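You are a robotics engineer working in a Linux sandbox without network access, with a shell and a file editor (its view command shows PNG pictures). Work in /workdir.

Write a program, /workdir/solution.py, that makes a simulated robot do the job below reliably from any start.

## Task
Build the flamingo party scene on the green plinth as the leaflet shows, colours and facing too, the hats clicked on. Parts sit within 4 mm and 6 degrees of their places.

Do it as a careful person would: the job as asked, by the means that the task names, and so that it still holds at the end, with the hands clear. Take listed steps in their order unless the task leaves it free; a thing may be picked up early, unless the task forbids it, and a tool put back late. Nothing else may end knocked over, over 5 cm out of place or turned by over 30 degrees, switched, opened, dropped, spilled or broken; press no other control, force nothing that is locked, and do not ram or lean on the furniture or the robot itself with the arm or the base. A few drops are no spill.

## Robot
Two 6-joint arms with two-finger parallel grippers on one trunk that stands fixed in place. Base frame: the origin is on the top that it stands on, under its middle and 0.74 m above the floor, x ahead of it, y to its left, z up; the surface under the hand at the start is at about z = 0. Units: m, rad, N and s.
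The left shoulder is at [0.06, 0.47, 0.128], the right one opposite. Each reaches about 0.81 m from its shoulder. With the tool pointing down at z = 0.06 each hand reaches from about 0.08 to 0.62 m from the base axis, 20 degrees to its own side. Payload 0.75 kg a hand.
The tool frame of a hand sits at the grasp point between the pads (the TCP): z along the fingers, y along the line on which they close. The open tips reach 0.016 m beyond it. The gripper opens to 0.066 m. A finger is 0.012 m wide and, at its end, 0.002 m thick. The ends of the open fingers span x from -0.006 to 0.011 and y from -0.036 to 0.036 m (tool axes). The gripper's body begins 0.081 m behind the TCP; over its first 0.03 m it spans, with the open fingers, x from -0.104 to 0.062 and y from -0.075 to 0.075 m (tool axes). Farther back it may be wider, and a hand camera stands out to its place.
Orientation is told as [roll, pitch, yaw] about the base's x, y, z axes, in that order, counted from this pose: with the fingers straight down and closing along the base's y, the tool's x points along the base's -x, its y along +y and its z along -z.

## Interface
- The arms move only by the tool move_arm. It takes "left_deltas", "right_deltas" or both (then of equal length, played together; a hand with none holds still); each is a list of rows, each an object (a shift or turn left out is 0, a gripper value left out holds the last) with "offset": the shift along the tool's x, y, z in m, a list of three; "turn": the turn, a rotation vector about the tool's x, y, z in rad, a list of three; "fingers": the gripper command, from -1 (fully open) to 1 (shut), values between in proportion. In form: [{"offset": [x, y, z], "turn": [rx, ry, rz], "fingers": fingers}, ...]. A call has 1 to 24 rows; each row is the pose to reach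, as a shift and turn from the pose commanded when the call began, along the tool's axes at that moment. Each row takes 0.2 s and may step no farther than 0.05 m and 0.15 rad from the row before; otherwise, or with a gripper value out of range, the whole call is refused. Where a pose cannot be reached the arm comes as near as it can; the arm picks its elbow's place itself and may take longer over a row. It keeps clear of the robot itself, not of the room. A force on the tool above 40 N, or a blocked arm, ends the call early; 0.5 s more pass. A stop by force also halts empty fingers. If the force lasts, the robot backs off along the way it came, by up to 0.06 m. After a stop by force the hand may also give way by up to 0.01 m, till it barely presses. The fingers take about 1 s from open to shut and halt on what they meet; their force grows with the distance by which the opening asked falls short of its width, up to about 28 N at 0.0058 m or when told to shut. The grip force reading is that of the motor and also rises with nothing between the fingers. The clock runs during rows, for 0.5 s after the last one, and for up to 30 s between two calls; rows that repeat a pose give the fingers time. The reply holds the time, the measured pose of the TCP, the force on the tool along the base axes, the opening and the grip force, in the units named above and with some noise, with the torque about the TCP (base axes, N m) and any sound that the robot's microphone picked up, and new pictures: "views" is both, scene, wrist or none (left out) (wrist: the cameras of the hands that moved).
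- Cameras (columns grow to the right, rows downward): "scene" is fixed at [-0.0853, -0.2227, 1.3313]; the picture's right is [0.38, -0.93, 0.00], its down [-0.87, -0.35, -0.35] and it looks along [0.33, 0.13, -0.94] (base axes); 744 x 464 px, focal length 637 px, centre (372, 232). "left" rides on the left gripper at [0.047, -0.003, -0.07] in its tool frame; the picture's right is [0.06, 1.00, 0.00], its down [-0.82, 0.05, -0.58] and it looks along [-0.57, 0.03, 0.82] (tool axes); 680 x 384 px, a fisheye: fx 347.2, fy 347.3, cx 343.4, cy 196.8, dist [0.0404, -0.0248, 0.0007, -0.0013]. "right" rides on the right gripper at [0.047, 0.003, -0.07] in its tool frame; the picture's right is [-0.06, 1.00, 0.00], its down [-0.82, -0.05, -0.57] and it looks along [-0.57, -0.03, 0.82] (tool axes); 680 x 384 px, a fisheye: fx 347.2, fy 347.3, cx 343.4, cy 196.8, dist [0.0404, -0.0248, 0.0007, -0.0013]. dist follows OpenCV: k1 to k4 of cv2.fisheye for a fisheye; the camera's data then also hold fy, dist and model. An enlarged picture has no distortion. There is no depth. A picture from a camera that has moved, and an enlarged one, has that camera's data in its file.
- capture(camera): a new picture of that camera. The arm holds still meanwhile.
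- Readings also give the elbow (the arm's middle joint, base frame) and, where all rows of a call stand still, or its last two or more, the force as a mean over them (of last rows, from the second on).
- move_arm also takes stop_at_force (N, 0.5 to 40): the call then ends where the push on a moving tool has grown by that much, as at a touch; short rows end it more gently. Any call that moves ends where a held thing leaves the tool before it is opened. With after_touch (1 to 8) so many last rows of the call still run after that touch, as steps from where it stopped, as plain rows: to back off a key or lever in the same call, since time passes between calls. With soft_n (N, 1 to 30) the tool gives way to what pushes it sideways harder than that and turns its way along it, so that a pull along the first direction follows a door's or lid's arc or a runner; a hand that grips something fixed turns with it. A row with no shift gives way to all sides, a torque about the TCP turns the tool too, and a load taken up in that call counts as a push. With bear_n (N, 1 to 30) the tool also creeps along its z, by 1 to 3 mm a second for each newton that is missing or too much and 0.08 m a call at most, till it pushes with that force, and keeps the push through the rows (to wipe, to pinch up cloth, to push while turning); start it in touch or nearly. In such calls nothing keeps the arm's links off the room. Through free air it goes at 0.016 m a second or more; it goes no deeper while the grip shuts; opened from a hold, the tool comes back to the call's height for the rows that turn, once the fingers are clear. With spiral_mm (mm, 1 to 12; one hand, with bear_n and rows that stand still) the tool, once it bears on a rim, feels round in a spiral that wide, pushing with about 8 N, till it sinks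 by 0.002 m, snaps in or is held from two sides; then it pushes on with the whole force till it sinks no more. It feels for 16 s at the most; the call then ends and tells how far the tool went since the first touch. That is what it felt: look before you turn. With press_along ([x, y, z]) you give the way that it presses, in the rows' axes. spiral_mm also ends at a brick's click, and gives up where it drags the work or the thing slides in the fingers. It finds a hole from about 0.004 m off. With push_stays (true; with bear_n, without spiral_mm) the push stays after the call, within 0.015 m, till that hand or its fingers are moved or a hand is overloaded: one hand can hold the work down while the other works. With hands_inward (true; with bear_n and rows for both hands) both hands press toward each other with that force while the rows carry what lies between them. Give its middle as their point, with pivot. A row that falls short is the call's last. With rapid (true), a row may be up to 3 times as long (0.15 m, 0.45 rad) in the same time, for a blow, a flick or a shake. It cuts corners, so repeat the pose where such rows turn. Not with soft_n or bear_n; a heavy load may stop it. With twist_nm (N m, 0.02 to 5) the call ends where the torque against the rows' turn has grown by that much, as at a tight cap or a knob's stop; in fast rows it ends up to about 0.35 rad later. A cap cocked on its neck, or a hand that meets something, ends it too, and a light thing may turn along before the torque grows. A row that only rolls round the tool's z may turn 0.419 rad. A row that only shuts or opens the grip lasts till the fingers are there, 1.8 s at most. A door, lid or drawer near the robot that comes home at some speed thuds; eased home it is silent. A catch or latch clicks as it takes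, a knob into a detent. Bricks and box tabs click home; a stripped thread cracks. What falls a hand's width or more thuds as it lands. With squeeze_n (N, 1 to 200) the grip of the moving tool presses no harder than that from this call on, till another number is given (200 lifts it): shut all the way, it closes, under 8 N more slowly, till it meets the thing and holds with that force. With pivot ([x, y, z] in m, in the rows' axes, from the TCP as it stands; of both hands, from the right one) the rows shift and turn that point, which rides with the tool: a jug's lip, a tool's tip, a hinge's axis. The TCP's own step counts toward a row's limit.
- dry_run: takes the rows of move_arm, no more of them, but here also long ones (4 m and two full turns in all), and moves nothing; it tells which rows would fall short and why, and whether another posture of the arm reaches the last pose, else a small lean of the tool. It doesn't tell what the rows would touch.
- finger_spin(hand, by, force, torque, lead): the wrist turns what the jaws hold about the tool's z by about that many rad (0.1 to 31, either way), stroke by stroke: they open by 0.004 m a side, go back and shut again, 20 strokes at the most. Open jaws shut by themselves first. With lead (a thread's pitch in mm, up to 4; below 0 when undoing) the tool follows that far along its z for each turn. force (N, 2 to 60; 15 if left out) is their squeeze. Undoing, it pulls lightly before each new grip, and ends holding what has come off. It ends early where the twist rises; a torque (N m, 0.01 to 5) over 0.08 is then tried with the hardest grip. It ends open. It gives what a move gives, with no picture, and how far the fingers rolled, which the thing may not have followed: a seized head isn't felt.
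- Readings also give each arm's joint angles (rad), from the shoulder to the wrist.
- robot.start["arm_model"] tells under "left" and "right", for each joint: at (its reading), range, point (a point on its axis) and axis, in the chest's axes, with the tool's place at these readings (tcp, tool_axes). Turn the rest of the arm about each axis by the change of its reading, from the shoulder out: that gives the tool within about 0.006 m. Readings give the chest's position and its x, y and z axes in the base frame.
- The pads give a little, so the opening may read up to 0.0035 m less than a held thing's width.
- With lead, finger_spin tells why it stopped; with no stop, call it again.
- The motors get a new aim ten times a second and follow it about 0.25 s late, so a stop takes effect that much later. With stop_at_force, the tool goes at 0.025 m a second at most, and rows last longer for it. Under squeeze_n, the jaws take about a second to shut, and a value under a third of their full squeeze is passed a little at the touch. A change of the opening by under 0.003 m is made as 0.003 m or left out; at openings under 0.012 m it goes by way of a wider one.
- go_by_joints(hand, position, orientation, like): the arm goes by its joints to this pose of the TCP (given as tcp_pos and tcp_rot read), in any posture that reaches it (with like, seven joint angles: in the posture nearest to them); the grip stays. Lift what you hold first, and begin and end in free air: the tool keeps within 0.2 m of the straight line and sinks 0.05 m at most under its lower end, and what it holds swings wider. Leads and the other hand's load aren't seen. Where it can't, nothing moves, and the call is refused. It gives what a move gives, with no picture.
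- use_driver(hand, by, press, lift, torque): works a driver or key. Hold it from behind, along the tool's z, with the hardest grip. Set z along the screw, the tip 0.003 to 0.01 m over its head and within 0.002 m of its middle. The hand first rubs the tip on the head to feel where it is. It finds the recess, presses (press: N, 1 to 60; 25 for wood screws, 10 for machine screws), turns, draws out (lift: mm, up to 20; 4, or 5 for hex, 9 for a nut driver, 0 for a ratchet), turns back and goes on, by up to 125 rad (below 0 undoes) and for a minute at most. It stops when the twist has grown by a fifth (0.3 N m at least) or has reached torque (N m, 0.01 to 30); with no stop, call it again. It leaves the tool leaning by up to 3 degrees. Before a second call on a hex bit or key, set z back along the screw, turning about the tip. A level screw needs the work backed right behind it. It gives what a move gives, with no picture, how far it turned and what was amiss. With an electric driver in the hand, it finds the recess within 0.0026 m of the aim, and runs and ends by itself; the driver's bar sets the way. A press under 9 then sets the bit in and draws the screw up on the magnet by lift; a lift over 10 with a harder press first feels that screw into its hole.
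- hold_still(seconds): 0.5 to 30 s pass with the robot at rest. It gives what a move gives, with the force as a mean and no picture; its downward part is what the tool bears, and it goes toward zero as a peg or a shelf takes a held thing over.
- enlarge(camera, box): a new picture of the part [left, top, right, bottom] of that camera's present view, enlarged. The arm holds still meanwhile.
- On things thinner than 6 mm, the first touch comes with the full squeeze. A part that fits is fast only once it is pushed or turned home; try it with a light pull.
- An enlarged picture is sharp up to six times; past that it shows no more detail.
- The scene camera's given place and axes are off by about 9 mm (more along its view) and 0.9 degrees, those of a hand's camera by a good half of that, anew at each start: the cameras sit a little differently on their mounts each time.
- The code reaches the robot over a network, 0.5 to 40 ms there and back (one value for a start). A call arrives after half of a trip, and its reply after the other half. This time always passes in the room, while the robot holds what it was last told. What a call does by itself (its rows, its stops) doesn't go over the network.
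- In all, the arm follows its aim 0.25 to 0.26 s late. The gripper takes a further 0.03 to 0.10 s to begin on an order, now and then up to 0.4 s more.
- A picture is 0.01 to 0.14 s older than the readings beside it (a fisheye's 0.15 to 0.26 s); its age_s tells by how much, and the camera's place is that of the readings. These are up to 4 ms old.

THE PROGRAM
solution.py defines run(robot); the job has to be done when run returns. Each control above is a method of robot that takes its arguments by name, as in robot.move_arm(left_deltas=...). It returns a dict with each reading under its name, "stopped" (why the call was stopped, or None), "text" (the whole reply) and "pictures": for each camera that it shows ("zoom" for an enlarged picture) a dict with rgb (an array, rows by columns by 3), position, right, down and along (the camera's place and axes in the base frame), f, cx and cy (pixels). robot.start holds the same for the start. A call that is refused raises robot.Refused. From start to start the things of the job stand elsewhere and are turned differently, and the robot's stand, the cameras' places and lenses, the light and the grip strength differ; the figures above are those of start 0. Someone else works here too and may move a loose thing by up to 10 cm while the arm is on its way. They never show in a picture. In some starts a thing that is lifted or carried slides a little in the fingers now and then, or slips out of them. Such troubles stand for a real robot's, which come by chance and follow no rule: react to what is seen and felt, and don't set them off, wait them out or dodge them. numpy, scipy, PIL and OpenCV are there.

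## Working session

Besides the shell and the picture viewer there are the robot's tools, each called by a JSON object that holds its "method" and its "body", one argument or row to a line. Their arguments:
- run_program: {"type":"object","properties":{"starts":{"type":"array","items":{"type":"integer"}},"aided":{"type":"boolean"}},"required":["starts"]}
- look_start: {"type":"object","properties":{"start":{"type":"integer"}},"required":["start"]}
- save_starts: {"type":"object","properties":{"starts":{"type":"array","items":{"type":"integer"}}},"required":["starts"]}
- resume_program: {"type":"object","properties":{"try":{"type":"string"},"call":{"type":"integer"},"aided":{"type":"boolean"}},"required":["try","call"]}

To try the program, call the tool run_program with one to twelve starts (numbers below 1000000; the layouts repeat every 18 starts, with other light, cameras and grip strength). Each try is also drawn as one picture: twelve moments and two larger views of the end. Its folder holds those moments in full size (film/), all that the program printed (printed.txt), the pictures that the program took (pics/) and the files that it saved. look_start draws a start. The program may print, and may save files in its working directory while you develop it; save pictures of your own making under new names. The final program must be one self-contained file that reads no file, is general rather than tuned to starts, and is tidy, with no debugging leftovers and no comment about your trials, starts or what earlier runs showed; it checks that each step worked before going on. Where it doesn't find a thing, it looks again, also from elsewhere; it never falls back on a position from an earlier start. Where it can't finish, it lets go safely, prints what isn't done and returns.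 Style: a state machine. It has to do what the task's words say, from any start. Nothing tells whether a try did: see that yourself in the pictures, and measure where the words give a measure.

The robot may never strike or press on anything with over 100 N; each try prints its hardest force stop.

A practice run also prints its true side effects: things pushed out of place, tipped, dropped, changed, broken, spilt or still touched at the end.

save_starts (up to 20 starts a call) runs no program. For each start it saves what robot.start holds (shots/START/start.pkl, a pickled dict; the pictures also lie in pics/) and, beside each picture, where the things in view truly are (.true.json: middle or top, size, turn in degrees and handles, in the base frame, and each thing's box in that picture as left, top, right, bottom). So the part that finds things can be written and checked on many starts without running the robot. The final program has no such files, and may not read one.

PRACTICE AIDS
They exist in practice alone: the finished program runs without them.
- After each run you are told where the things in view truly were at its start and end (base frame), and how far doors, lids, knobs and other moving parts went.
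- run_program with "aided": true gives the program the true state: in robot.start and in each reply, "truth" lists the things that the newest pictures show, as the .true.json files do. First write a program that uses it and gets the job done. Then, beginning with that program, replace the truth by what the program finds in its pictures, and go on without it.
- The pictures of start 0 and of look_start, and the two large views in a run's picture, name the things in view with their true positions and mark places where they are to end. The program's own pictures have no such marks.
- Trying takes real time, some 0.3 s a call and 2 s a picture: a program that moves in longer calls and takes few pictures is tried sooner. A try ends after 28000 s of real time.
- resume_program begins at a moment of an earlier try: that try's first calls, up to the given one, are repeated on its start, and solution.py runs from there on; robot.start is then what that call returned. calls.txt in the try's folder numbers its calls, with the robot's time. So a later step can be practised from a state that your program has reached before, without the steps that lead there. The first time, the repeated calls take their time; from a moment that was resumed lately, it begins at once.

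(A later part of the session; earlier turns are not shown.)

```bash
cd /workdir && ls && wc -l solution.py src/*.py && diff solution.py bak/solution_029_final.py && echo same
```

```text
__pycache__
a.txt
b.txt
bak
base0.py
build.py
cache
cal0.py
colour_stats.py
dev0.py
dev1.py
dyn.py
e6.py
e7.py
e8.py
e9.py
ed.py
exp
find_test.py
fitshape.py
insp.py
kin0.py
lean.py
lean2.py
lg.py
lib.py
lint.py
loc_test.py
mc.py
mc2.py
mem.log
o1.txt
o2.txt
p1.txt
p2.txt
pics
plan_test.py
rec.py
runs
sb.py
shots
slides.py
solution.py
src
st.py
start0
stops.py
t.py
t1.py
t2.py
t3.py
tools.py
tr.py
v.py
v1.py
v2.py
v3.py
v4.py
v5.py
v6.py
v7.py
v8.py
vis0.py
viz
  2254 solution.py
   162 src/a_geometry.py
   108 src/b_kinematics.py
   145 src/c_camera.py
   132 src/d_arm.py
   217 src/e_plinth.py
   198 src/f_shapes.py
   183 src/g_seeing.py
   278 src/h_scene.py
   298 src/i_planning.py
   108 src/j_landing.py
   438 src/k_job.py
  4521 total
same
```

{"method": "run_program", "body": {
  "starts": [72,73,74,75,76,77,78,79,80,81,82,83]
}}

```text
start 72: the program ran to its end; ended at 1273 s after 670 calls; force stops 0; side effects: none; picture: runs/030_start72/film.png
truly, at the start (base frame, m): flamingo figure middle [0.427, 0.23, 0.067], turned -90.0 degrees; flamingo figure middle [0.427, 0.15, 0.061], turned -90.0 degrees; balloon bunch middle [0.377, 0.23, 0.03], turned -90.0 degrees; balloon bunch middle [0.377, 0.15, 0.03], turned -90.0 degrees; balloon bunch middle [0.327, 0.19, 0.03], turned -90.0 degrees; backdrop middle [0.477, 0.19, 0.091], turned -90.0 degrees; tall balloon middle [0.427, -0.346, 0.065], turned -90.0 degrees; tall balloon middle [0.467, -0.224, 0.065], turned -90.0 degrees; short balloon middle [0.394, -0.36, 0.026], turned -59.0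 degrees; short balloon middle [0.484, -0.373, 0.011], turned 122.0 degrees; tall balloon middle [0.466, -0.304, 0.065], turned -90.0 degrees; tall balloon middle [0.428, -0.264, 0.065], turned -90.0 degrees; short balloon middle [0.315, -0.21, 0.013], turned 158.0 degrees; short balloon middle [0.433, -0.148, 0.013], turned -61.0 degrees; toy present middle [0.239, -0.387, 0.014], turned 92.0 degrees; toy present middle [0.234, -0.215, 0.02], turned 71.0 degrees
truly, at the end (base frame, m): flamingo figure middle [0.32, -0.009, 0.071], turned -90.0 degrees; flamingo figure middle [0.322, -0.079, 0.065], turned 90.0 degrees; balloon bunch middle [0.265, 0.017, 0.034], turned -90.0 degrees; balloon bunch middle [0.292, -0.044, 0.034], turned -90.0 degrees; balloon bunch middle [0.264, -0.106, 0.034], turned -90.0 degrees; backdrop middle [0.355, -0.045, 0.095], turned -90.0 degrees; tall balloon middle [0.355, 0.038, 0.069], turned -29.0 degrees; tall balloon middle [0.332, 0.065, 0.069], turned 1.0 degrees; short balloon middle [0.309, 0.036, 0.049], turned -38.0 degrees; short balloon middle [0.284, 0.066, 0.049], turned 116.0 degrees; tall balloon middle [0.354, -0.133, 0.069], turned -45.0 degrees; tall balloon middle [0.332, -0.159, 0.069], turned -75.0 degrees; short balloon middle [0.308, -0.127, 0.049], turned 48.0 degrees; short balloon middle [0.286, -0.154, 0.049], turned 105.0 degrees; toy present middle [0.264, -0.028, 0.026], turned 178.0 degrees; toy present middle [0.264, -0.062, 0.026], turned 89.0 degrees
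The scene is built.

start 73: the program ran to its end; ended at 1354 s after 718 calls; force stops 0; side effects: none; picture: runs/030_start73/film.png
truly, at the start (base frame, m): flamingo figure middle [0.427, 0.23, 0.067], turned -90.0 degrees; flamingo figure middle [0.427, 0.15, 0.061], turned -90.0 degrees; balloon bunch middle [0.377, 0.23, 0.03], turned -90.0 degrees; balloon bunch middle [0.377, 0.15, 0.03], turned -90.0 degrees; balloon bunch middle [0.327, 0.19, 0.03], turned -90.0 degrees; backdrop middle [0.477, 0.19, 0.091], turned -90.0 degrees; tall balloon middle [0.427, -0.346, 0.065], turned -90.0 degrees; tall balloon middle [0.468, -0.223, 0.065], turned -90.0 degrees; short balloon middle [0.421, -0.385, 0.007], turned 81.0 degrees; short balloon middle [0.33, -0.305, 0.027], turned -51.0 degrees; tall balloon middle [0.466, -0.304, 0.065], turned -90.0 degrees; tall balloon middle [0.428, -0.264, 0.065], turned -90.0 degrees; short balloon middle [0.424, -0.17, 0.013], turned 35.0 degrees; short balloon middle [0.514, -0.083, 0.011], turned -119.0 degrees; toy present middle [0.214, -0.357, 0.02], turned -32.0 degrees; toy present middle [0.289, -0.194, 0.02], turned -26.0 degrees
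truly, at the end (base frame, m): flamingo figure middle [0.323, -0.009, 0.071], turned -90.0 degrees; flamingo figure middle [0.322, -0.079, 0.065], turned 90.0 degrees; balloon bunch middle [0.265, 0.017, 0.034], turned -90.0 degrees; balloon bunch middle [0.292, -0.045, 0.034], turned -90.0 degrees; balloon bunch middle [0.264, -0.106, 0.034], turned -90.0 degrees; backdrop middle [0.359, -0.045, 0.095], turned -90.0 degrees; tall balloon middle [0.355, 0.037, 0.069], turned -42.0 degrees; tall balloon middle [0.335, 0.067, 0.069], turned -1.0 degrees; short balloon middle [0.309, 0.036, 0.049], turned 177.0 degrees; short balloon middle [0.284, 0.064, 0.049], turned -94.0 degrees; tall balloon middle [0.354, -0.133, 0.069], turned -76.0 degrees; tall balloon middle [0.329, -0.157, 0.069], turned -76.0 degrees; short balloon middle [0.308, -0.127, 0.049], turned -158.0 degrees; short balloon middle [0.285, -0.153, 0.049], turned 91.0 degrees; toy present middle [0.264, -0.028, 0.026], turned 0.0 degrees; toy present middle [0.264, -0.062, 0.026], turned -1.0 degrees
The scene is built.

start 74: the program ran to its end; ended at 1191 s after 647 calls; force stops 0; side effects: none; picture: runs/030_start74/film.png
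truly, at the start (base frame, m): flamingo figure middle [0.427, 0.23, 0.067], turned -90.0 degrees; flamingo figure middle [0.427, 0.15, 0.061], turned -90.0 degrees; balloon bunch middle [0.377, 0.23, 0.03], turned -90.0 degrees; balloon bunch middle [0.377, 0.15, 0.03], turned -90.0 degrees; balloon bunch middle [0.327, 0.19, 0.03], turned -90.0 degrees; backdrop middle [0.477, 0.19, 0.091], turned -90.0 degrees; tall balloon middle [0.427, -0.346, 0.065], turned -90.0 degrees; tall balloon middle [0.468, -0.223, 0.065], turned -90.0 degrees; short balloon middle [0.519, -0.308, 0.009], turned 18.0 degrees; short balloon middle [0.371, -0.415, 0.007], turned -83.0 degrees; tall balloon middle [0.466, -0.304, 0.065], turned -90.0 degrees; tall balloon middle [0.428, -0.264, 0.065], turned -90.0 degrees; short balloon middle [0.444, -0.118, 0.013], turned 137.0 degrees; short balloon middle [0.49, 0.005, 0.013], turned -26.0 degrees; toy present middle [0.302, -0.318, 0.02], turned -111.0 degrees; toy present middle [0.115, -0.157, 0.014], turned 80.0 degrees
truly, at the end (base frame, m): flamingo figure middle [0.321, -0.01, 0.071], turned -90.0 degrees; flamingo figure middle [0.32, -0.08, 0.065], turned 90.0 degrees; balloon bunch middle [0.263, 0.017, 0.034], turned -91.0 degrees; balloon bunch middle [0.291, -0.046, 0.034], turned -91.0 degrees; balloon bunch middle [0.262, -0.107, 0.034], turned -91.0 degrees; backdrop middle [0.353, -0.046, 0.095], turned -91.0 degrees; tall balloon middle [0.353, 0.036, 0.069], turned -41.0 degrees; tall balloon middle [0.329, 0.066, 0.069], turned -138.0 degrees; short balloon middle [0.307, 0.037, 0.049], turned -179.0 degrees; short balloon middle [0.285, 0.065, 0.049], turned -11.0 degrees; tall balloon middle [0.349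, -0.132, 0.069], turned -76.0 degrees; tall balloon middle [0.327, -0.158, 0.069], turned -61.0 degrees; short balloon middle [0.306, -0.128, 0.049], turned 91.0 degrees; short balloon middle [0.281, -0.157, 0.049], turned -167.0 degrees; toy present middle [0.263, -0.029, 0.026], turned -91.0 degrees; toy present middle [0.262, -0.063, 0.026], turned 89.0 degrees
The scene is built.

start 75: the program ran to its end; ended at 1314 s after 702 calls; force stops 0; side effects: none; picture: runs/030_start75/film.png
truly, at the start (base frame, m): flamingo figure middle [0.427, 0.23, 0.067], turned -90.0 degrees; flamingo figure middle [0.427, 0.15, 0.061], turned -90.0 degrees; balloon bunch middle [0.377, 0.23, 0.03], turned -90.0 degrees; balloon bunch middle [0.377, 0.15, 0.03], turned -90.0 degrees; balloon bunch middle [0.327, 0.19, 0.03], turned -90.0 degrees; backdrop middle [0.477, 0.19, 0.091], turned -90.0 degrees; tall balloon middle [0.427, -0.346, 0.065], turned -90.0 degrees; tall balloon middle [0.468, -0.223, 0.065], turned -90.0 degrees; short balloon middle [0.523, -0.395, 0.007], turned 104.0 degrees; short balloon middle [0.35, -0.385, 0.007], turned -79.0 degrees; tall balloon middle [0.466, -0.304, 0.065], turned -90.0 degrees; tall balloon middle [0.428, -0.264, 0.065], turned -90.0 degrees; short balloon middle [0.465, -0.065, 0.013], turned -32.0 degrees; short balloon middle [0.407, -0.149, 0.013], turned -29.0 degrees; toy present middle [0.261, -0.391, 0.008], turned -4.0 degrees; toy present middle [0.185, -0.173, 0.014], turned 91.0 degrees
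truly, at the end (base frame, m): flamingo figure middle [0.32, -0.009, 0.071], turned -90.0 degrees; flamingo figure middle [0.323, -0.079, 0.065], turned 90.0 degrees; balloon bunch middle [0.265, 0.017, 0.034], turned -90.0 degrees; balloon bunch middle [0.293, -0.045, 0.034], turned -90.0 degrees; balloon bunch middle [0.264, -0.107, 0.034], turned -90.0 degrees; backdrop middle [0.357, -0.045, 0.095], turned -90.0 degrees; tall balloon middle [0.358, 0.04, 0.069], turned -103.0 degrees; tall balloon middle [0.333, 0.064, 0.069], turned -92.0 degrees; short balloon middle [0.31, 0.036, 0.049], turned -178.0 degrees; short balloon middle [0.284, 0.064, 0.049], turned 121.0 degrees; tall balloon middle [0.354, -0.127, 0.069], turned -76.0 degrees; tall balloon middle [0.33, -0.157, 0.069], turned -76.0 degrees; short balloon middle [0.309, -0.126, 0.049], turned 178.0 degrees; short balloon middle [0.285, -0.155, 0.049], turned 100.0 degrees; toy present middle [0.264, -0.028, 0.026], turned 89.0 degrees; toy present middle [0.265, -0.062, 0.026], turned 89.0 degrees
The scene is built.

start 76: the program ran to its end; ended at 1300 s after 724 calls; force stops 0; side effects: none; picture: runs/030_start76/film.png
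truly, at the start (base frame, m): flamingo figure middle [0.427, 0.23, 0.067], turned -90.0 degrees; flamingo figure middle [0.427, 0.15, 0.061], turned -90.0 degrees; balloon bunch middle [0.377, 0.23, 0.03], turned -90.0 degrees; balloon bunch middle [0.377, 0.15, 0.03], turned -90.0 degrees; balloon bunch middle [0.327, 0.19, 0.03], turned -90.0 degrees; backdrop middle [0.477, 0.19, 0.091], turned -90.0 degrees; tall balloon middle [0.426, -0.346, 0.065], turned -90.0 degrees; tall balloon middle [0.468, -0.224, 0.065], turned -90.0 degrees; short balloon middle [0.499, -0.37, 0.009], turned -31.0 degrees; short balloon middle [0.34, -0.377, 0.01], turned 72.0 degrees; tall balloon middle [0.466, -0.304, 0.065], turned -90.0 degrees; tall balloon middle [0.427, -0.264, 0.065], turned -90.0 degrees; short balloon middle [0.321, -0.234, 0.023], turned 136.0 degrees; short balloon middle [0.416, 0.024, 0.013], turned -128.0 degrees; toy present middle [0.221, -0.329, 0.02], turned 26.0 degrees; toy present middle [0.221, -0.2, 0.02], turned -114.0 degrees
truly, at the end (base frame, m): flamingo figure middle [0.323, -0.009, 0.071], turned -91.0 degrees; flamingo figure middle [0.322, -0.079, 0.065], turned 90.0 degrees; balloon bunch middle [0.265, 0.017, 0.034], turned -91.0 degrees; balloon bunch middle [0.292, -0.045, 0.034], turned -90.0 degrees; balloon bunch middle [0.264, -0.107, 0.034], turned -90.0 degrees; backdrop middle [0.355, -0.045, 0.095], turned -90.0 degrees; tall balloon middle [0.357, 0.042, 0.068], turned -55.0 degrees; tall balloon middle [0.332, 0.064, 0.069], turned -93.0 degrees; short balloon middle [0.309, 0.037, 0.049], turned 140.0 degrees; short balloon middle [0.285, 0.065, 0.049], turned 100.0 degrees; tall balloon middle [0.354, -0.133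, 0.069], turned -75.0 degrees; tall balloon middle [0.332, -0.154, 0.069], turned -75.0 degrees; short balloon middle [0.308, -0.127, 0.049], turned 102.0 degrees; short balloon middle [0.283, -0.154, 0.049], turned 116.0 degrees; toy present middle [0.264, -0.029, 0.026], turned 90.0 degrees; toy present middle [0.265, -0.062, 0.026], turned -91.0 degrees
The scene is built.

start 77: the program ran to its end; ended at 1271 s after 696 calls; force stops 0; side effects: none; picture: runs/030_start77/film.png
truly, at the start (base frame, m): flamingo figure middle [0.427, 0.23, 0.067], turned -90.0 degrees; flamingo figure middle [0.427, 0.15, 0.061], turned -90.0 degrees; balloon bunch middle [0.377, 0.23, 0.03], turned -90.0 degrees; balloon bunch middle [0.377, 0.15, 0.03], turned -90.0 degrees; balloon bunch middle [0.327, 0.19, 0.03], turned -90.0 degrees; backdrop middle [0.477, 0.19, 0.091], turned -90.0 degrees; tall balloon middle [0.427, -0.346, 0.065], turned -90.0 degrees; tall balloon middle [0.468, -0.223, 0.065], turned -90.0 degrees; short balloon middle [0.505, -0.356, 0.012], turned 177.0 degrees; short balloon middle [0.302, -0.266, 0.013], turned 164.0 degrees; tall balloon middle [0.466, -0.304, 0.065], turned -90.0 degrees; tall balloon middle [0.428, -0.264, 0.065], turned -90.0 degrees; short balloon middle [0.342, -0.265, 0.045], turned -90.0 degrees; short balloon middle [0.46, 0.026, 0.013], turned -59.0 degrees; toy present middle [0.291, -0.408, 0.014], turned 65.0 degrees; toy present middle [0.282, -0.195, 0.02], turned -124.0 degrees
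truly, at the end (base frame, m): flamingo figure middle [0.322, -0.009, 0.071], turned -90.0 degrees; flamingo figure middle [0.322, -0.079, 0.065], turned 90.0 degrees; balloon bunch middle [0.265, 0.018, 0.034], turned -90.0 degrees; balloon bunch middle [0.292, -0.044, 0.034], turned -90.0 degrees; balloon bunch middle [0.264, -0.106, 0.034], turned -90.0 degrees; backdrop middle [0.356, -0.045, 0.095], turned -90.0 degrees; tall balloon middle [0.355, 0.038, 0.069], turned -59.0 degrees; tall balloon middle [0.333, 0.064, 0.069], turned -16.0 degrees; short balloon middle [0.31, 0.039, 0.049], turned -43.0 degrees; short balloon middle [0.283, 0.067, 0.049], turned 58.0 degrees; tall balloon middle [0.351, -0.13, 0.069], turned -76.0 degrees; tall balloon middle [0.334, -0.159, 0.068], turned -60.0 degrees; short balloon middle [0.307, -0.128, 0.049], turned -61.0 degrees; short balloon middle [0.284, -0.155, 0.049], turned 93.0 degrees; toy present middle [0.264, -0.028, 0.026], turned 180.0 degrees; toy present middle [0.264, -0.062, 0.026], turned -91.0 degrees
The scene is built.

start 78: the program ran to its end; ended at 1244 s after 675 calls; force stops 0; side effects: none; picture: runs/030_start78/film.png
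truly, at the start (base frame, m): flamingo figure middle [0.427, 0.23, 0.067], turned -90.0 degrees; flamingo figure middle [0.427, 0.15, 0.061], turned -90.0 degrees; balloon bunch middle [0.377, 0.23, 0.03], turned -90.0 degrees; balloon bunch middle [0.377, 0.15, 0.03], turned -90.0 degrees; balloon bunch middle [0.327, 0.19, 0.03], turned -90.0 degrees; backdrop middle [0.477, 0.19, 0.091], turned -90.0 degrees; tall balloon middle [0.427, -0.346, 0.065], turned -90.0 degrees; tall balloon middle [0.468, -0.223, 0.065], turned -90.0 degrees; short balloon middle [0.354, -0.31, 0.029], turned -162.0 degrees; short balloon middle [0.301, -0.26, 0.013], turned -30.0 degrees; tall balloon middle [0.466, -0.304, 0.065], turned -90.0 degrees; tall balloon middle [0.428, -0.264, 0.065], turned -90.0 degrees; short balloon middle [0.489, 0.006, 0.013], turned -155.0 degrees; short balloon middle [0.438, -0.09, 0.013], turned 80.0 degrees; toy present middle [0.202, -0.386, 0.014], turned -46.0 degrees; toy present middle [0.133, -0.163, 0.014], turned -53.0 degrees
truly, at the end (base frame, m): flamingo figure middle [0.323, -0.009, 0.071], turned -91.0 degrees; flamingo figure middle [0.322, -0.079, 0.065], turned 90.0 degrees; balloon bunch middle [0.265, 0.017, 0.034], turned -90.0 degrees; balloon bunch middle [0.292, -0.045, 0.034], turned -90.0 degrees; balloon bunch middle [0.264, -0.107, 0.034], turned -90.0 degrees; backdrop middle [0.357, -0.045, 0.095], turned -90.0 degrees; tall balloon middle [0.356, 0.037, 0.069], turned -59.0 degrees; tall balloon middle [0.333, 0.064, 0.069], turned 0.0 degrees; short balloon middle [0.309, 0.037, 0.049], turned -78.0 degrees; short balloon middle [0.283, 0.064, 0.049], turned 114.0 degrees; tall balloon middle [0.354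, -0.133, 0.069], turned -75.0 degrees; tall balloon middle [0.331, -0.16, 0.069], turned -75.0 degrees; short balloon middle [0.308, -0.127, 0.049], turned 73.0 degrees; short balloon middle [0.284, -0.155, 0.049], turned 90.0 degrees; toy present middle [0.264, -0.029, 0.026], turned 0.0 degrees; toy present middle [0.264, -0.063, 0.026], turned -1.0 degrees
The scene is built.

start 79: the program ran to its end; ended at 1352 s after 726 calls; force stops 0; side effects: none; picture: runs/030_start79/film.png
truly, at the start (base frame, m): flamingo figure middle [0.427, 0.23, 0.067], turned -90.0 degrees; flamingo figure middle [0.427, 0.15, 0.061], turned -90.0 degrees; balloon bunch middle [0.377, 0.23, 0.03], turned -90.0 degrees; balloon bunch middle [0.377, 0.15, 0.03], turned -90.0 degrees; balloon bunch middle [0.327, 0.19, 0.03], turned -90.0 degrees; backdrop middle [0.477, 0.19, 0.091], turned -90.0 degrees; tall balloon middle [0.426, -0.346, 0.065], turned -90.0 degrees; tall balloon middle [0.468, -0.224, 0.065], turned -90.0 degrees; short balloon middle [0.501, -0.381, 0.009], turned -33.0 degrees; short balloon middle [0.344, -0.387, 0.007], turned 91.0 degrees; tall balloon middle [0.466, -0.304, 0.065], turned -90.0 degrees; tall balloon middle [0.427, -0.264, 0.065], turned -90.0 degrees; short balloon middle [0.48, -0.147, 0.013], turned 33.0 degrees; short balloon middle [0.426, 0.025, 0.013], turned -13.0 degrees; toy present middle [0.209, -0.384, 0.014], turned -31.0 degrees; toy present middle [0.181, -0.223, 0.008], turned 93.0 degrees
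truly, at the end (base frame, m): flamingo figure middle [0.32, -0.009, 0.071], turned -90.0 degrees; flamingo figure middle [0.322, -0.08, 0.065], turned 90.0 degrees; balloon bunch middle [0.264, 0.017, 0.034], turned -90.0 degrees; balloon bunch middle [0.292, -0.045, 0.034], turned -90.0 degrees; balloon bunch middle [0.264, -0.108, 0.034], turned -90.0 degrees; backdrop middle [0.356, -0.045, 0.095], turned -90.0 degrees; tall balloon middle [0.355, 0.037, 0.069], turned -28.0 degrees; tall balloon middle [0.333, 0.064, 0.069], turned 5.0 degrees; short balloon middle [0.31, 0.035, 0.049], turned -169.0 degrees; short balloon middle [0.287, 0.066, 0.049], turned 105.0 degrees; tall balloon middle [0.356, -0.131, 0.069], turned -77.0 degrees; tall balloon middle [0.33, -0.161, 0.069], turned -75.0 degrees; short balloon middle [0.309, -0.129, 0.049], turned 169.0 degrees; short balloon middle [0.282, -0.157, 0.049], turned 111.0 degrees; toy present middle [0.265, -0.029, 0.026], turned 0.0 degrees; toy present middle [0.264, -0.063, 0.026], turned -92.0 degrees
The scene is built.

start 80: the program ran to its end; ended at 1351 s after 737 calls; force stops 0; side effects: none; picture: runs/030_start80/film.png
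truly, at the start (base frame, m): flamingo figure middle [0.427, 0.23, 0.067], turned -90.0 degrees; flamingo figure middle [0.427, 0.15, 0.061], turned -90.0 degrees; balloon bunch middle [0.377, 0.23, 0.03], turned -90.0 degrees; balloon bunch middle [0.377, 0.15, 0.03], turned -90.0 degrees; balloon bunch middle [0.327, 0.19, 0.03], turned -90.0 degrees; backdrop middle [0.477, 0.19, 0.091], turned -90.0 degrees; tall balloon middle [0.427, -0.346, 0.065], turned -90.0 degrees; tall balloon middle [0.468, -0.223, 0.065], turned -90.0 degrees; short balloon middle [0.301, -0.271, 0.013], turned 14.0 degrees; short balloon middle [0.322, -0.372, 0.011], turned -114.0 degrees; tall balloon middle [0.466, -0.304, 0.065], turned -90.0 degrees; tall balloon middle [0.428, -0.264, 0.065], turned -90.0 degrees; short balloon middle [0.466, 0.063, 0.013], turned -49.0 degrees; short balloon middle [0.466, -0.026, 0.013], turned 45.0 degrees; toy present middle [0.183, -0.381, 0.008], turned -31.0 degrees; toy present middle [0.17, -0.225, 0.014], turned -123.0 degrees
truly, at the end (base frame, m): flamingo figure middle [0.322, -0.009, 0.071], turned -90.0 degrees; flamingo figure middle [0.324, -0.078, 0.065], turned 90.0 degrees; balloon bunch middle [0.266, 0.018, 0.034], turned -90.0 degrees; balloon bunch middle [0.294, -0.044, 0.034], turned -90.0 degrees; balloon bunch middle [0.266, -0.107, 0.034], turned -90.0 degrees; backdrop middle [0.356, -0.044, 0.095], turned -90.0 degrees; tall balloon middle [0.358, 0.04, 0.069], turned -59.0 degrees; tall balloon middle [0.337, 0.068, 0.069], turned -105.0 degrees; short balloon middle [0.309, 0.037, 0.049], turned -150.0 degrees; short balloon middle [0.286, 0.065, 0.049], turned 100.0 degrees; tall balloon middle [0.359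, -0.129, 0.069], turned -75.0 degrees; tall balloon middle [0.337, -0.157, 0.069], turned -75.0 degrees; short balloon middle [0.31, -0.126, 0.049], turned 86.0 degrees; short balloon middle [0.287, -0.154, 0.049], turned 92.0 degrees; toy present middle [0.266, -0.028, 0.026], turned 179.0 degrees; toy present middle [0.266, -0.062, 0.026], turned -90.0 degrees
The scene is built.

start 81: the program ran to its end; ended at 1363 s after 742 calls; force stops 0; side effects: none; picture: runs/030_start81/film.png
truly, at the start (base frame, m): flamingo figure middle [0.427, 0.23, 0.067], turned -90.0 degrees; flamingo figure middle [0.427, 0.15, 0.061], turned -90.0 degrees; balloon bunch middle [0.377, 0.23, 0.03], turned -90.0 degrees; balloon bunch middle [0.377, 0.15, 0.03], turned -90.0 degrees; balloon bunch middle [0.327, 0.19, 0.03], turned -90.0 degrees; backdrop middle [0.477, 0.19, 0.091], turned -90.0 degrees; tall balloon middle [0.427, -0.346, 0.065], turned -90.0 degrees; tall balloon middle [0.468, -0.223, 0.065], turned -90.0 degrees; short balloon middle [0.321, -0.365, 0.012], turned -134.0 degrees; short balloon middle [0.52, -0.365, 0.011], turned -155.0 degrees; tall balloon middle [0.466, -0.304, 0.065], turned -90.0 degrees; tall balloon middle [0.428, -0.264, 0.065], turned -90.0 degrees; short balloon middle [0.499, 0.007, 0.011], turned 82.0 degrees; short balloon middle [0.432, -0.137, 0.013], turned 35.0 degrees; toy present middle [0.229, -0.414, 0.014], turned 161.0 degrees; toy present middle [0.216, -0.181, 0.02], turned 28.0 degrees
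truly, at the end (base frame, m): flamingo figure middle [0.324, -0.01, 0.071], turned -90.0 degrees; flamingo figure middle [0.322, -0.08, 0.065], turned 90.0 degrees; balloon bunch middle [0.263, 0.015, 0.034], turned -90.0 degrees; balloon bunch middle [0.291, -0.046, 0.034], turned -90.0 degrees; balloon bunch middle [0.264, -0.109, 0.034], turned -90.0 degrees; backdrop middle [0.353, -0.046, 0.095], turned -90.0 degrees; tall balloon middle [0.355, 0.038, 0.069], turned -59.0 degrees; tall balloon middle [0.33, 0.063, 0.069], turned 0.0 degrees; short balloon middle [0.306, 0.037, 0.049], turned -175.0 degrees; short balloon middle [0.282, 0.062, 0.049], turned 105.0 degrees; tall balloon middle [0.354, -0.128, 0.069], turned -45.0 degrees; tall balloon middle [0.329, -0.16, 0.069], turned -75.0 degrees; short balloon middle [0.308, -0.129, 0.049], turned 35.0 degrees; short balloon middle [0.283, -0.156, 0.049], turned 97.0 degrees; toy present middle [0.263, -0.03, 0.026], turned -90.0 degrees; toy present middle [0.263, -0.064, 0.026], turned 90.0 degrees
The scene is built.

start 82: the program ran to its end; ended at 2618 s after 1160 calls; force stops 0; side effects: none; picture: runs/030_start82/film.png
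truly, at the start (base frame, m): flamingo figure middle [0.427, 0.23, 0.067], turned -90.0 degrees; flamingo figure middle [0.427, 0.15, 0.061], turned -90.0 degrees; balloon bunch middle [0.377, 0.23, 0.03], turned -90.0 degrees; balloon bunch middle [0.377, 0.15, 0.03], turned -90.0 degrees; balloon bunch middle [0.327, 0.19, 0.03], turned -90.0 degrees; backdrop middle [0.477, 0.19, 0.091], turned -90.0 degrees; tall balloon middle [0.426, -0.346, 0.065], turned -90.0 degrees; tall balloon middle [0.468, -0.224, 0.065], turned -90.0 degrees; short balloon middle [0.507, -0.32, 0.012], turned -159.0 degrees; short balloon middle [0.308, -0.369, 0.009], turned 25.0 degrees; tall balloon middle [0.466, -0.304, 0.065], turned -90.0 degrees; tall balloon middle [0.427, -0.264, 0.065], turned -90.0 degrees; short balloon middle [0.461, -0.157, 0.013], turned 80.0 degrees; short balloon middle [0.477, 0.069, 0.013], turned -137.0 degrees; toy present middle [0.253, -0.363, 0.02], turned 104.0 degrees; toy present middle [0.24, -0.27, 0.02], turned -49.0 degrees
truly, at the end (base frame, m): flamingo figure middle [0.063, -0.205, 0.002], turned -91.0 degrees; flamingo figure middle [0.126, 0.16, 0.053], turned 119.0 degrees; balloon bunch middle [0.265, 0.043, 0.028], turned -145.0 degrees; balloon bunch middle [0.259, -0.019, 0.034], turned -72.0 degrees; balloon bunch middle [0.251, -0.083, 0.041], turned -72.0 degrees; backdrop middle [0.467, 0.213, 0.091], turned -87.0 degrees; tall balloon middle [0.329, -0.427, 0.007], turned -92.0 degrees; tall balloon middle [0.33, -0.385, 0.007], turned 62.0 degrees; short balloon middle [0.249, 0.066, 0.049], turned 2.0 degrees; short balloon middle [0.216, 0.282, 0.012], turned -108.0 degrees; tall balloon middle [0.202, -0.408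, 0.007], turned -45.0 degrees; tall balloon middle [0.444, -0.246, 0.065], turned -108.0 degrees; short balloon middle [0.297, -0.09, 0.049], turned -177.0 degrees; short balloon middle [0.286, -0.124, 0.049], turned 151.0 degrees; toy present middle [0.231, -0.01, 0.033], turned -162.0 degrees; toy present middle [0.237, -0.043, 0.026], turned 18.0 degrees
Not done: the orange flamingo is not in its place (the plinth was not found).
Not done: the pink flamingo is not in its place (the plinth was not found).
Not done: the yellow hat is not in its place (its turn did not come).
Not done: the teal hat is not in its place (its turn did not come).
Not done: the purple tall balloon is not in its place (the plinth was not found).
Not done: the yellow tall balloon is not in its place (the plinth was not found).
Not done: the orange tall balloon is not in its place (the plinth was not found).
Not done: the pink tall balloon is not in its place (its turn did not come).
Not done: the pale backdrop is not in its place (its turn did not come).

start 83: the program ran to its end; ended at 1265 s after 674 calls; force stops 0; side effects: none; picture: runs/030_start83/film.png
truly, at the start (base frame, m): flamingo figure middle [0.427, 0.23, 0.067], turned -90.0 degrees; flamingo figure middle [0.427, 0.15, 0.061], turned -90.0 degrees; balloon bunch middle [0.377, 0.23, 0.03], turned -90.0 degrees; balloon bunch middle [0.377, 0.15, 0.03], turned -90.0 degrees; balloon bunch middle [0.327, 0.19, 0.03], turned -90.0 degrees; backdrop middle [0.477, 0.19, 0.091], turned -90.0 degrees; tall balloon middle [0.427, -0.346, 0.065], turned -90.0 degrees; tall balloon middle [0.468, -0.223, 0.065], turned -90.0 degrees; short balloon middle [0.382, -0.305, 0.045], turned -90.0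 degrees; short balloon middle [0.487, -0.413, 0.007], turned 83.0 degrees; tall balloon middle [0.466, -0.304, 0.065], turned -90.0 degrees; tall balloon middle [0.428, -0.264, 0.065], turned -90.0 degrees; short balloon middle [0.455, -0.122, 0.013], turned 49.0 degrees; short balloon middle [0.336, -0.205, 0.024], turned 84.0 degrees; toy present middle [0.226, -0.327, 0.02], turned 25.0 degrees; toy present middle [0.229, -0.204, 0.02], turned 37.0 degrees
truly, at the end (base frame, m): flamingo figure middle [0.323, -0.009, 0.071], turned -90.0 degrees; flamingo figure middle [0.323, -0.079, 0.065], turned 90.0 degrees; balloon bunch middle [0.265, 0.016, 0.034], turned -91.0 degrees; balloon bunch middle [0.294, -0.045, 0.034], turned -90.0 degrees; balloon bunch middle [0.265, -0.107, 0.034], turned -90.0 degrees; backdrop middle [0.357, -0.045, 0.095], turned -90.0 degrees; tall balloon middle [0.357, 0.037, 0.069], turned -59.0 degrees; tall balloon middle [0.331, 0.067, 0.069], turned -91.0 degrees; short balloon middle [0.308, 0.035, 0.049], turned -61.0 degrees; short balloon middle [0.287, 0.064, 0.049], turned -115.0 degrees; tall balloon middle [0.355, -0.133, 0.069], turned -75.0 degrees; tall balloon middle [0.33, -0.157, 0.069], turned -73.0 degrees; short balloon middle [0.309, -0.127, 0.049], turned 71.0 degrees; short balloon middle [0.285, -0.157, 0.049], turned -103.0 degrees; toy present middle [0.265, -0.029, 0.026], turned 90.0 degrees; toy present middle [0.265, -0.063, 0.026], turned 90.0 degrees
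The scene is built.
```

```bash
cd /workdir && ls runs/030_start82 && ls runs/030_start82/pics | wc -l && ls runs/030_start82/film && cat runs/030_start82/printed.txt && head -5 runs/030_start82/calls.txt && wc -l runs/030_start82/calls.txt
```

```text
calls.txt
film
film.png
pics
printed.txt
solution.py
604
00_0s.png
01_49s.png
02_147s.png
03_240s.png
04_374s.png
05_577s.png
06_887s.png
07_1097s.png
08_1351s.png
09_1671s.png
10_2172s.png
11_2618s.png
Not done: the orange flamingo is not in its place (the plinth was not found).
Not done: the pink flamingo is not in its place (the plinth was not found).
Not done: the yellow hat is not in its place (its turn did not come).
Not done: the teal hat is not in its place (its turn did not come).
Not done: the purple tall balloon is not in its place (the plinth was not found).
Not done: the yellow tall balloon is not in its place (the plinth was not found).
Not done: the orange tall balloon is not in its place (the plinth was not found).
Not done: the pink tall balloon is not in its place (its turn did not come).
Not done: the pale backdrop is not in its place (its turn did not come).
1 1.3 s go_by_joints
2 3.8 s move_arm
3 4.5 s go_by_joints
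4 6.7 s move_arm
5 9.8 s move_arm
1160 runs/030_start82/calls.txt
```

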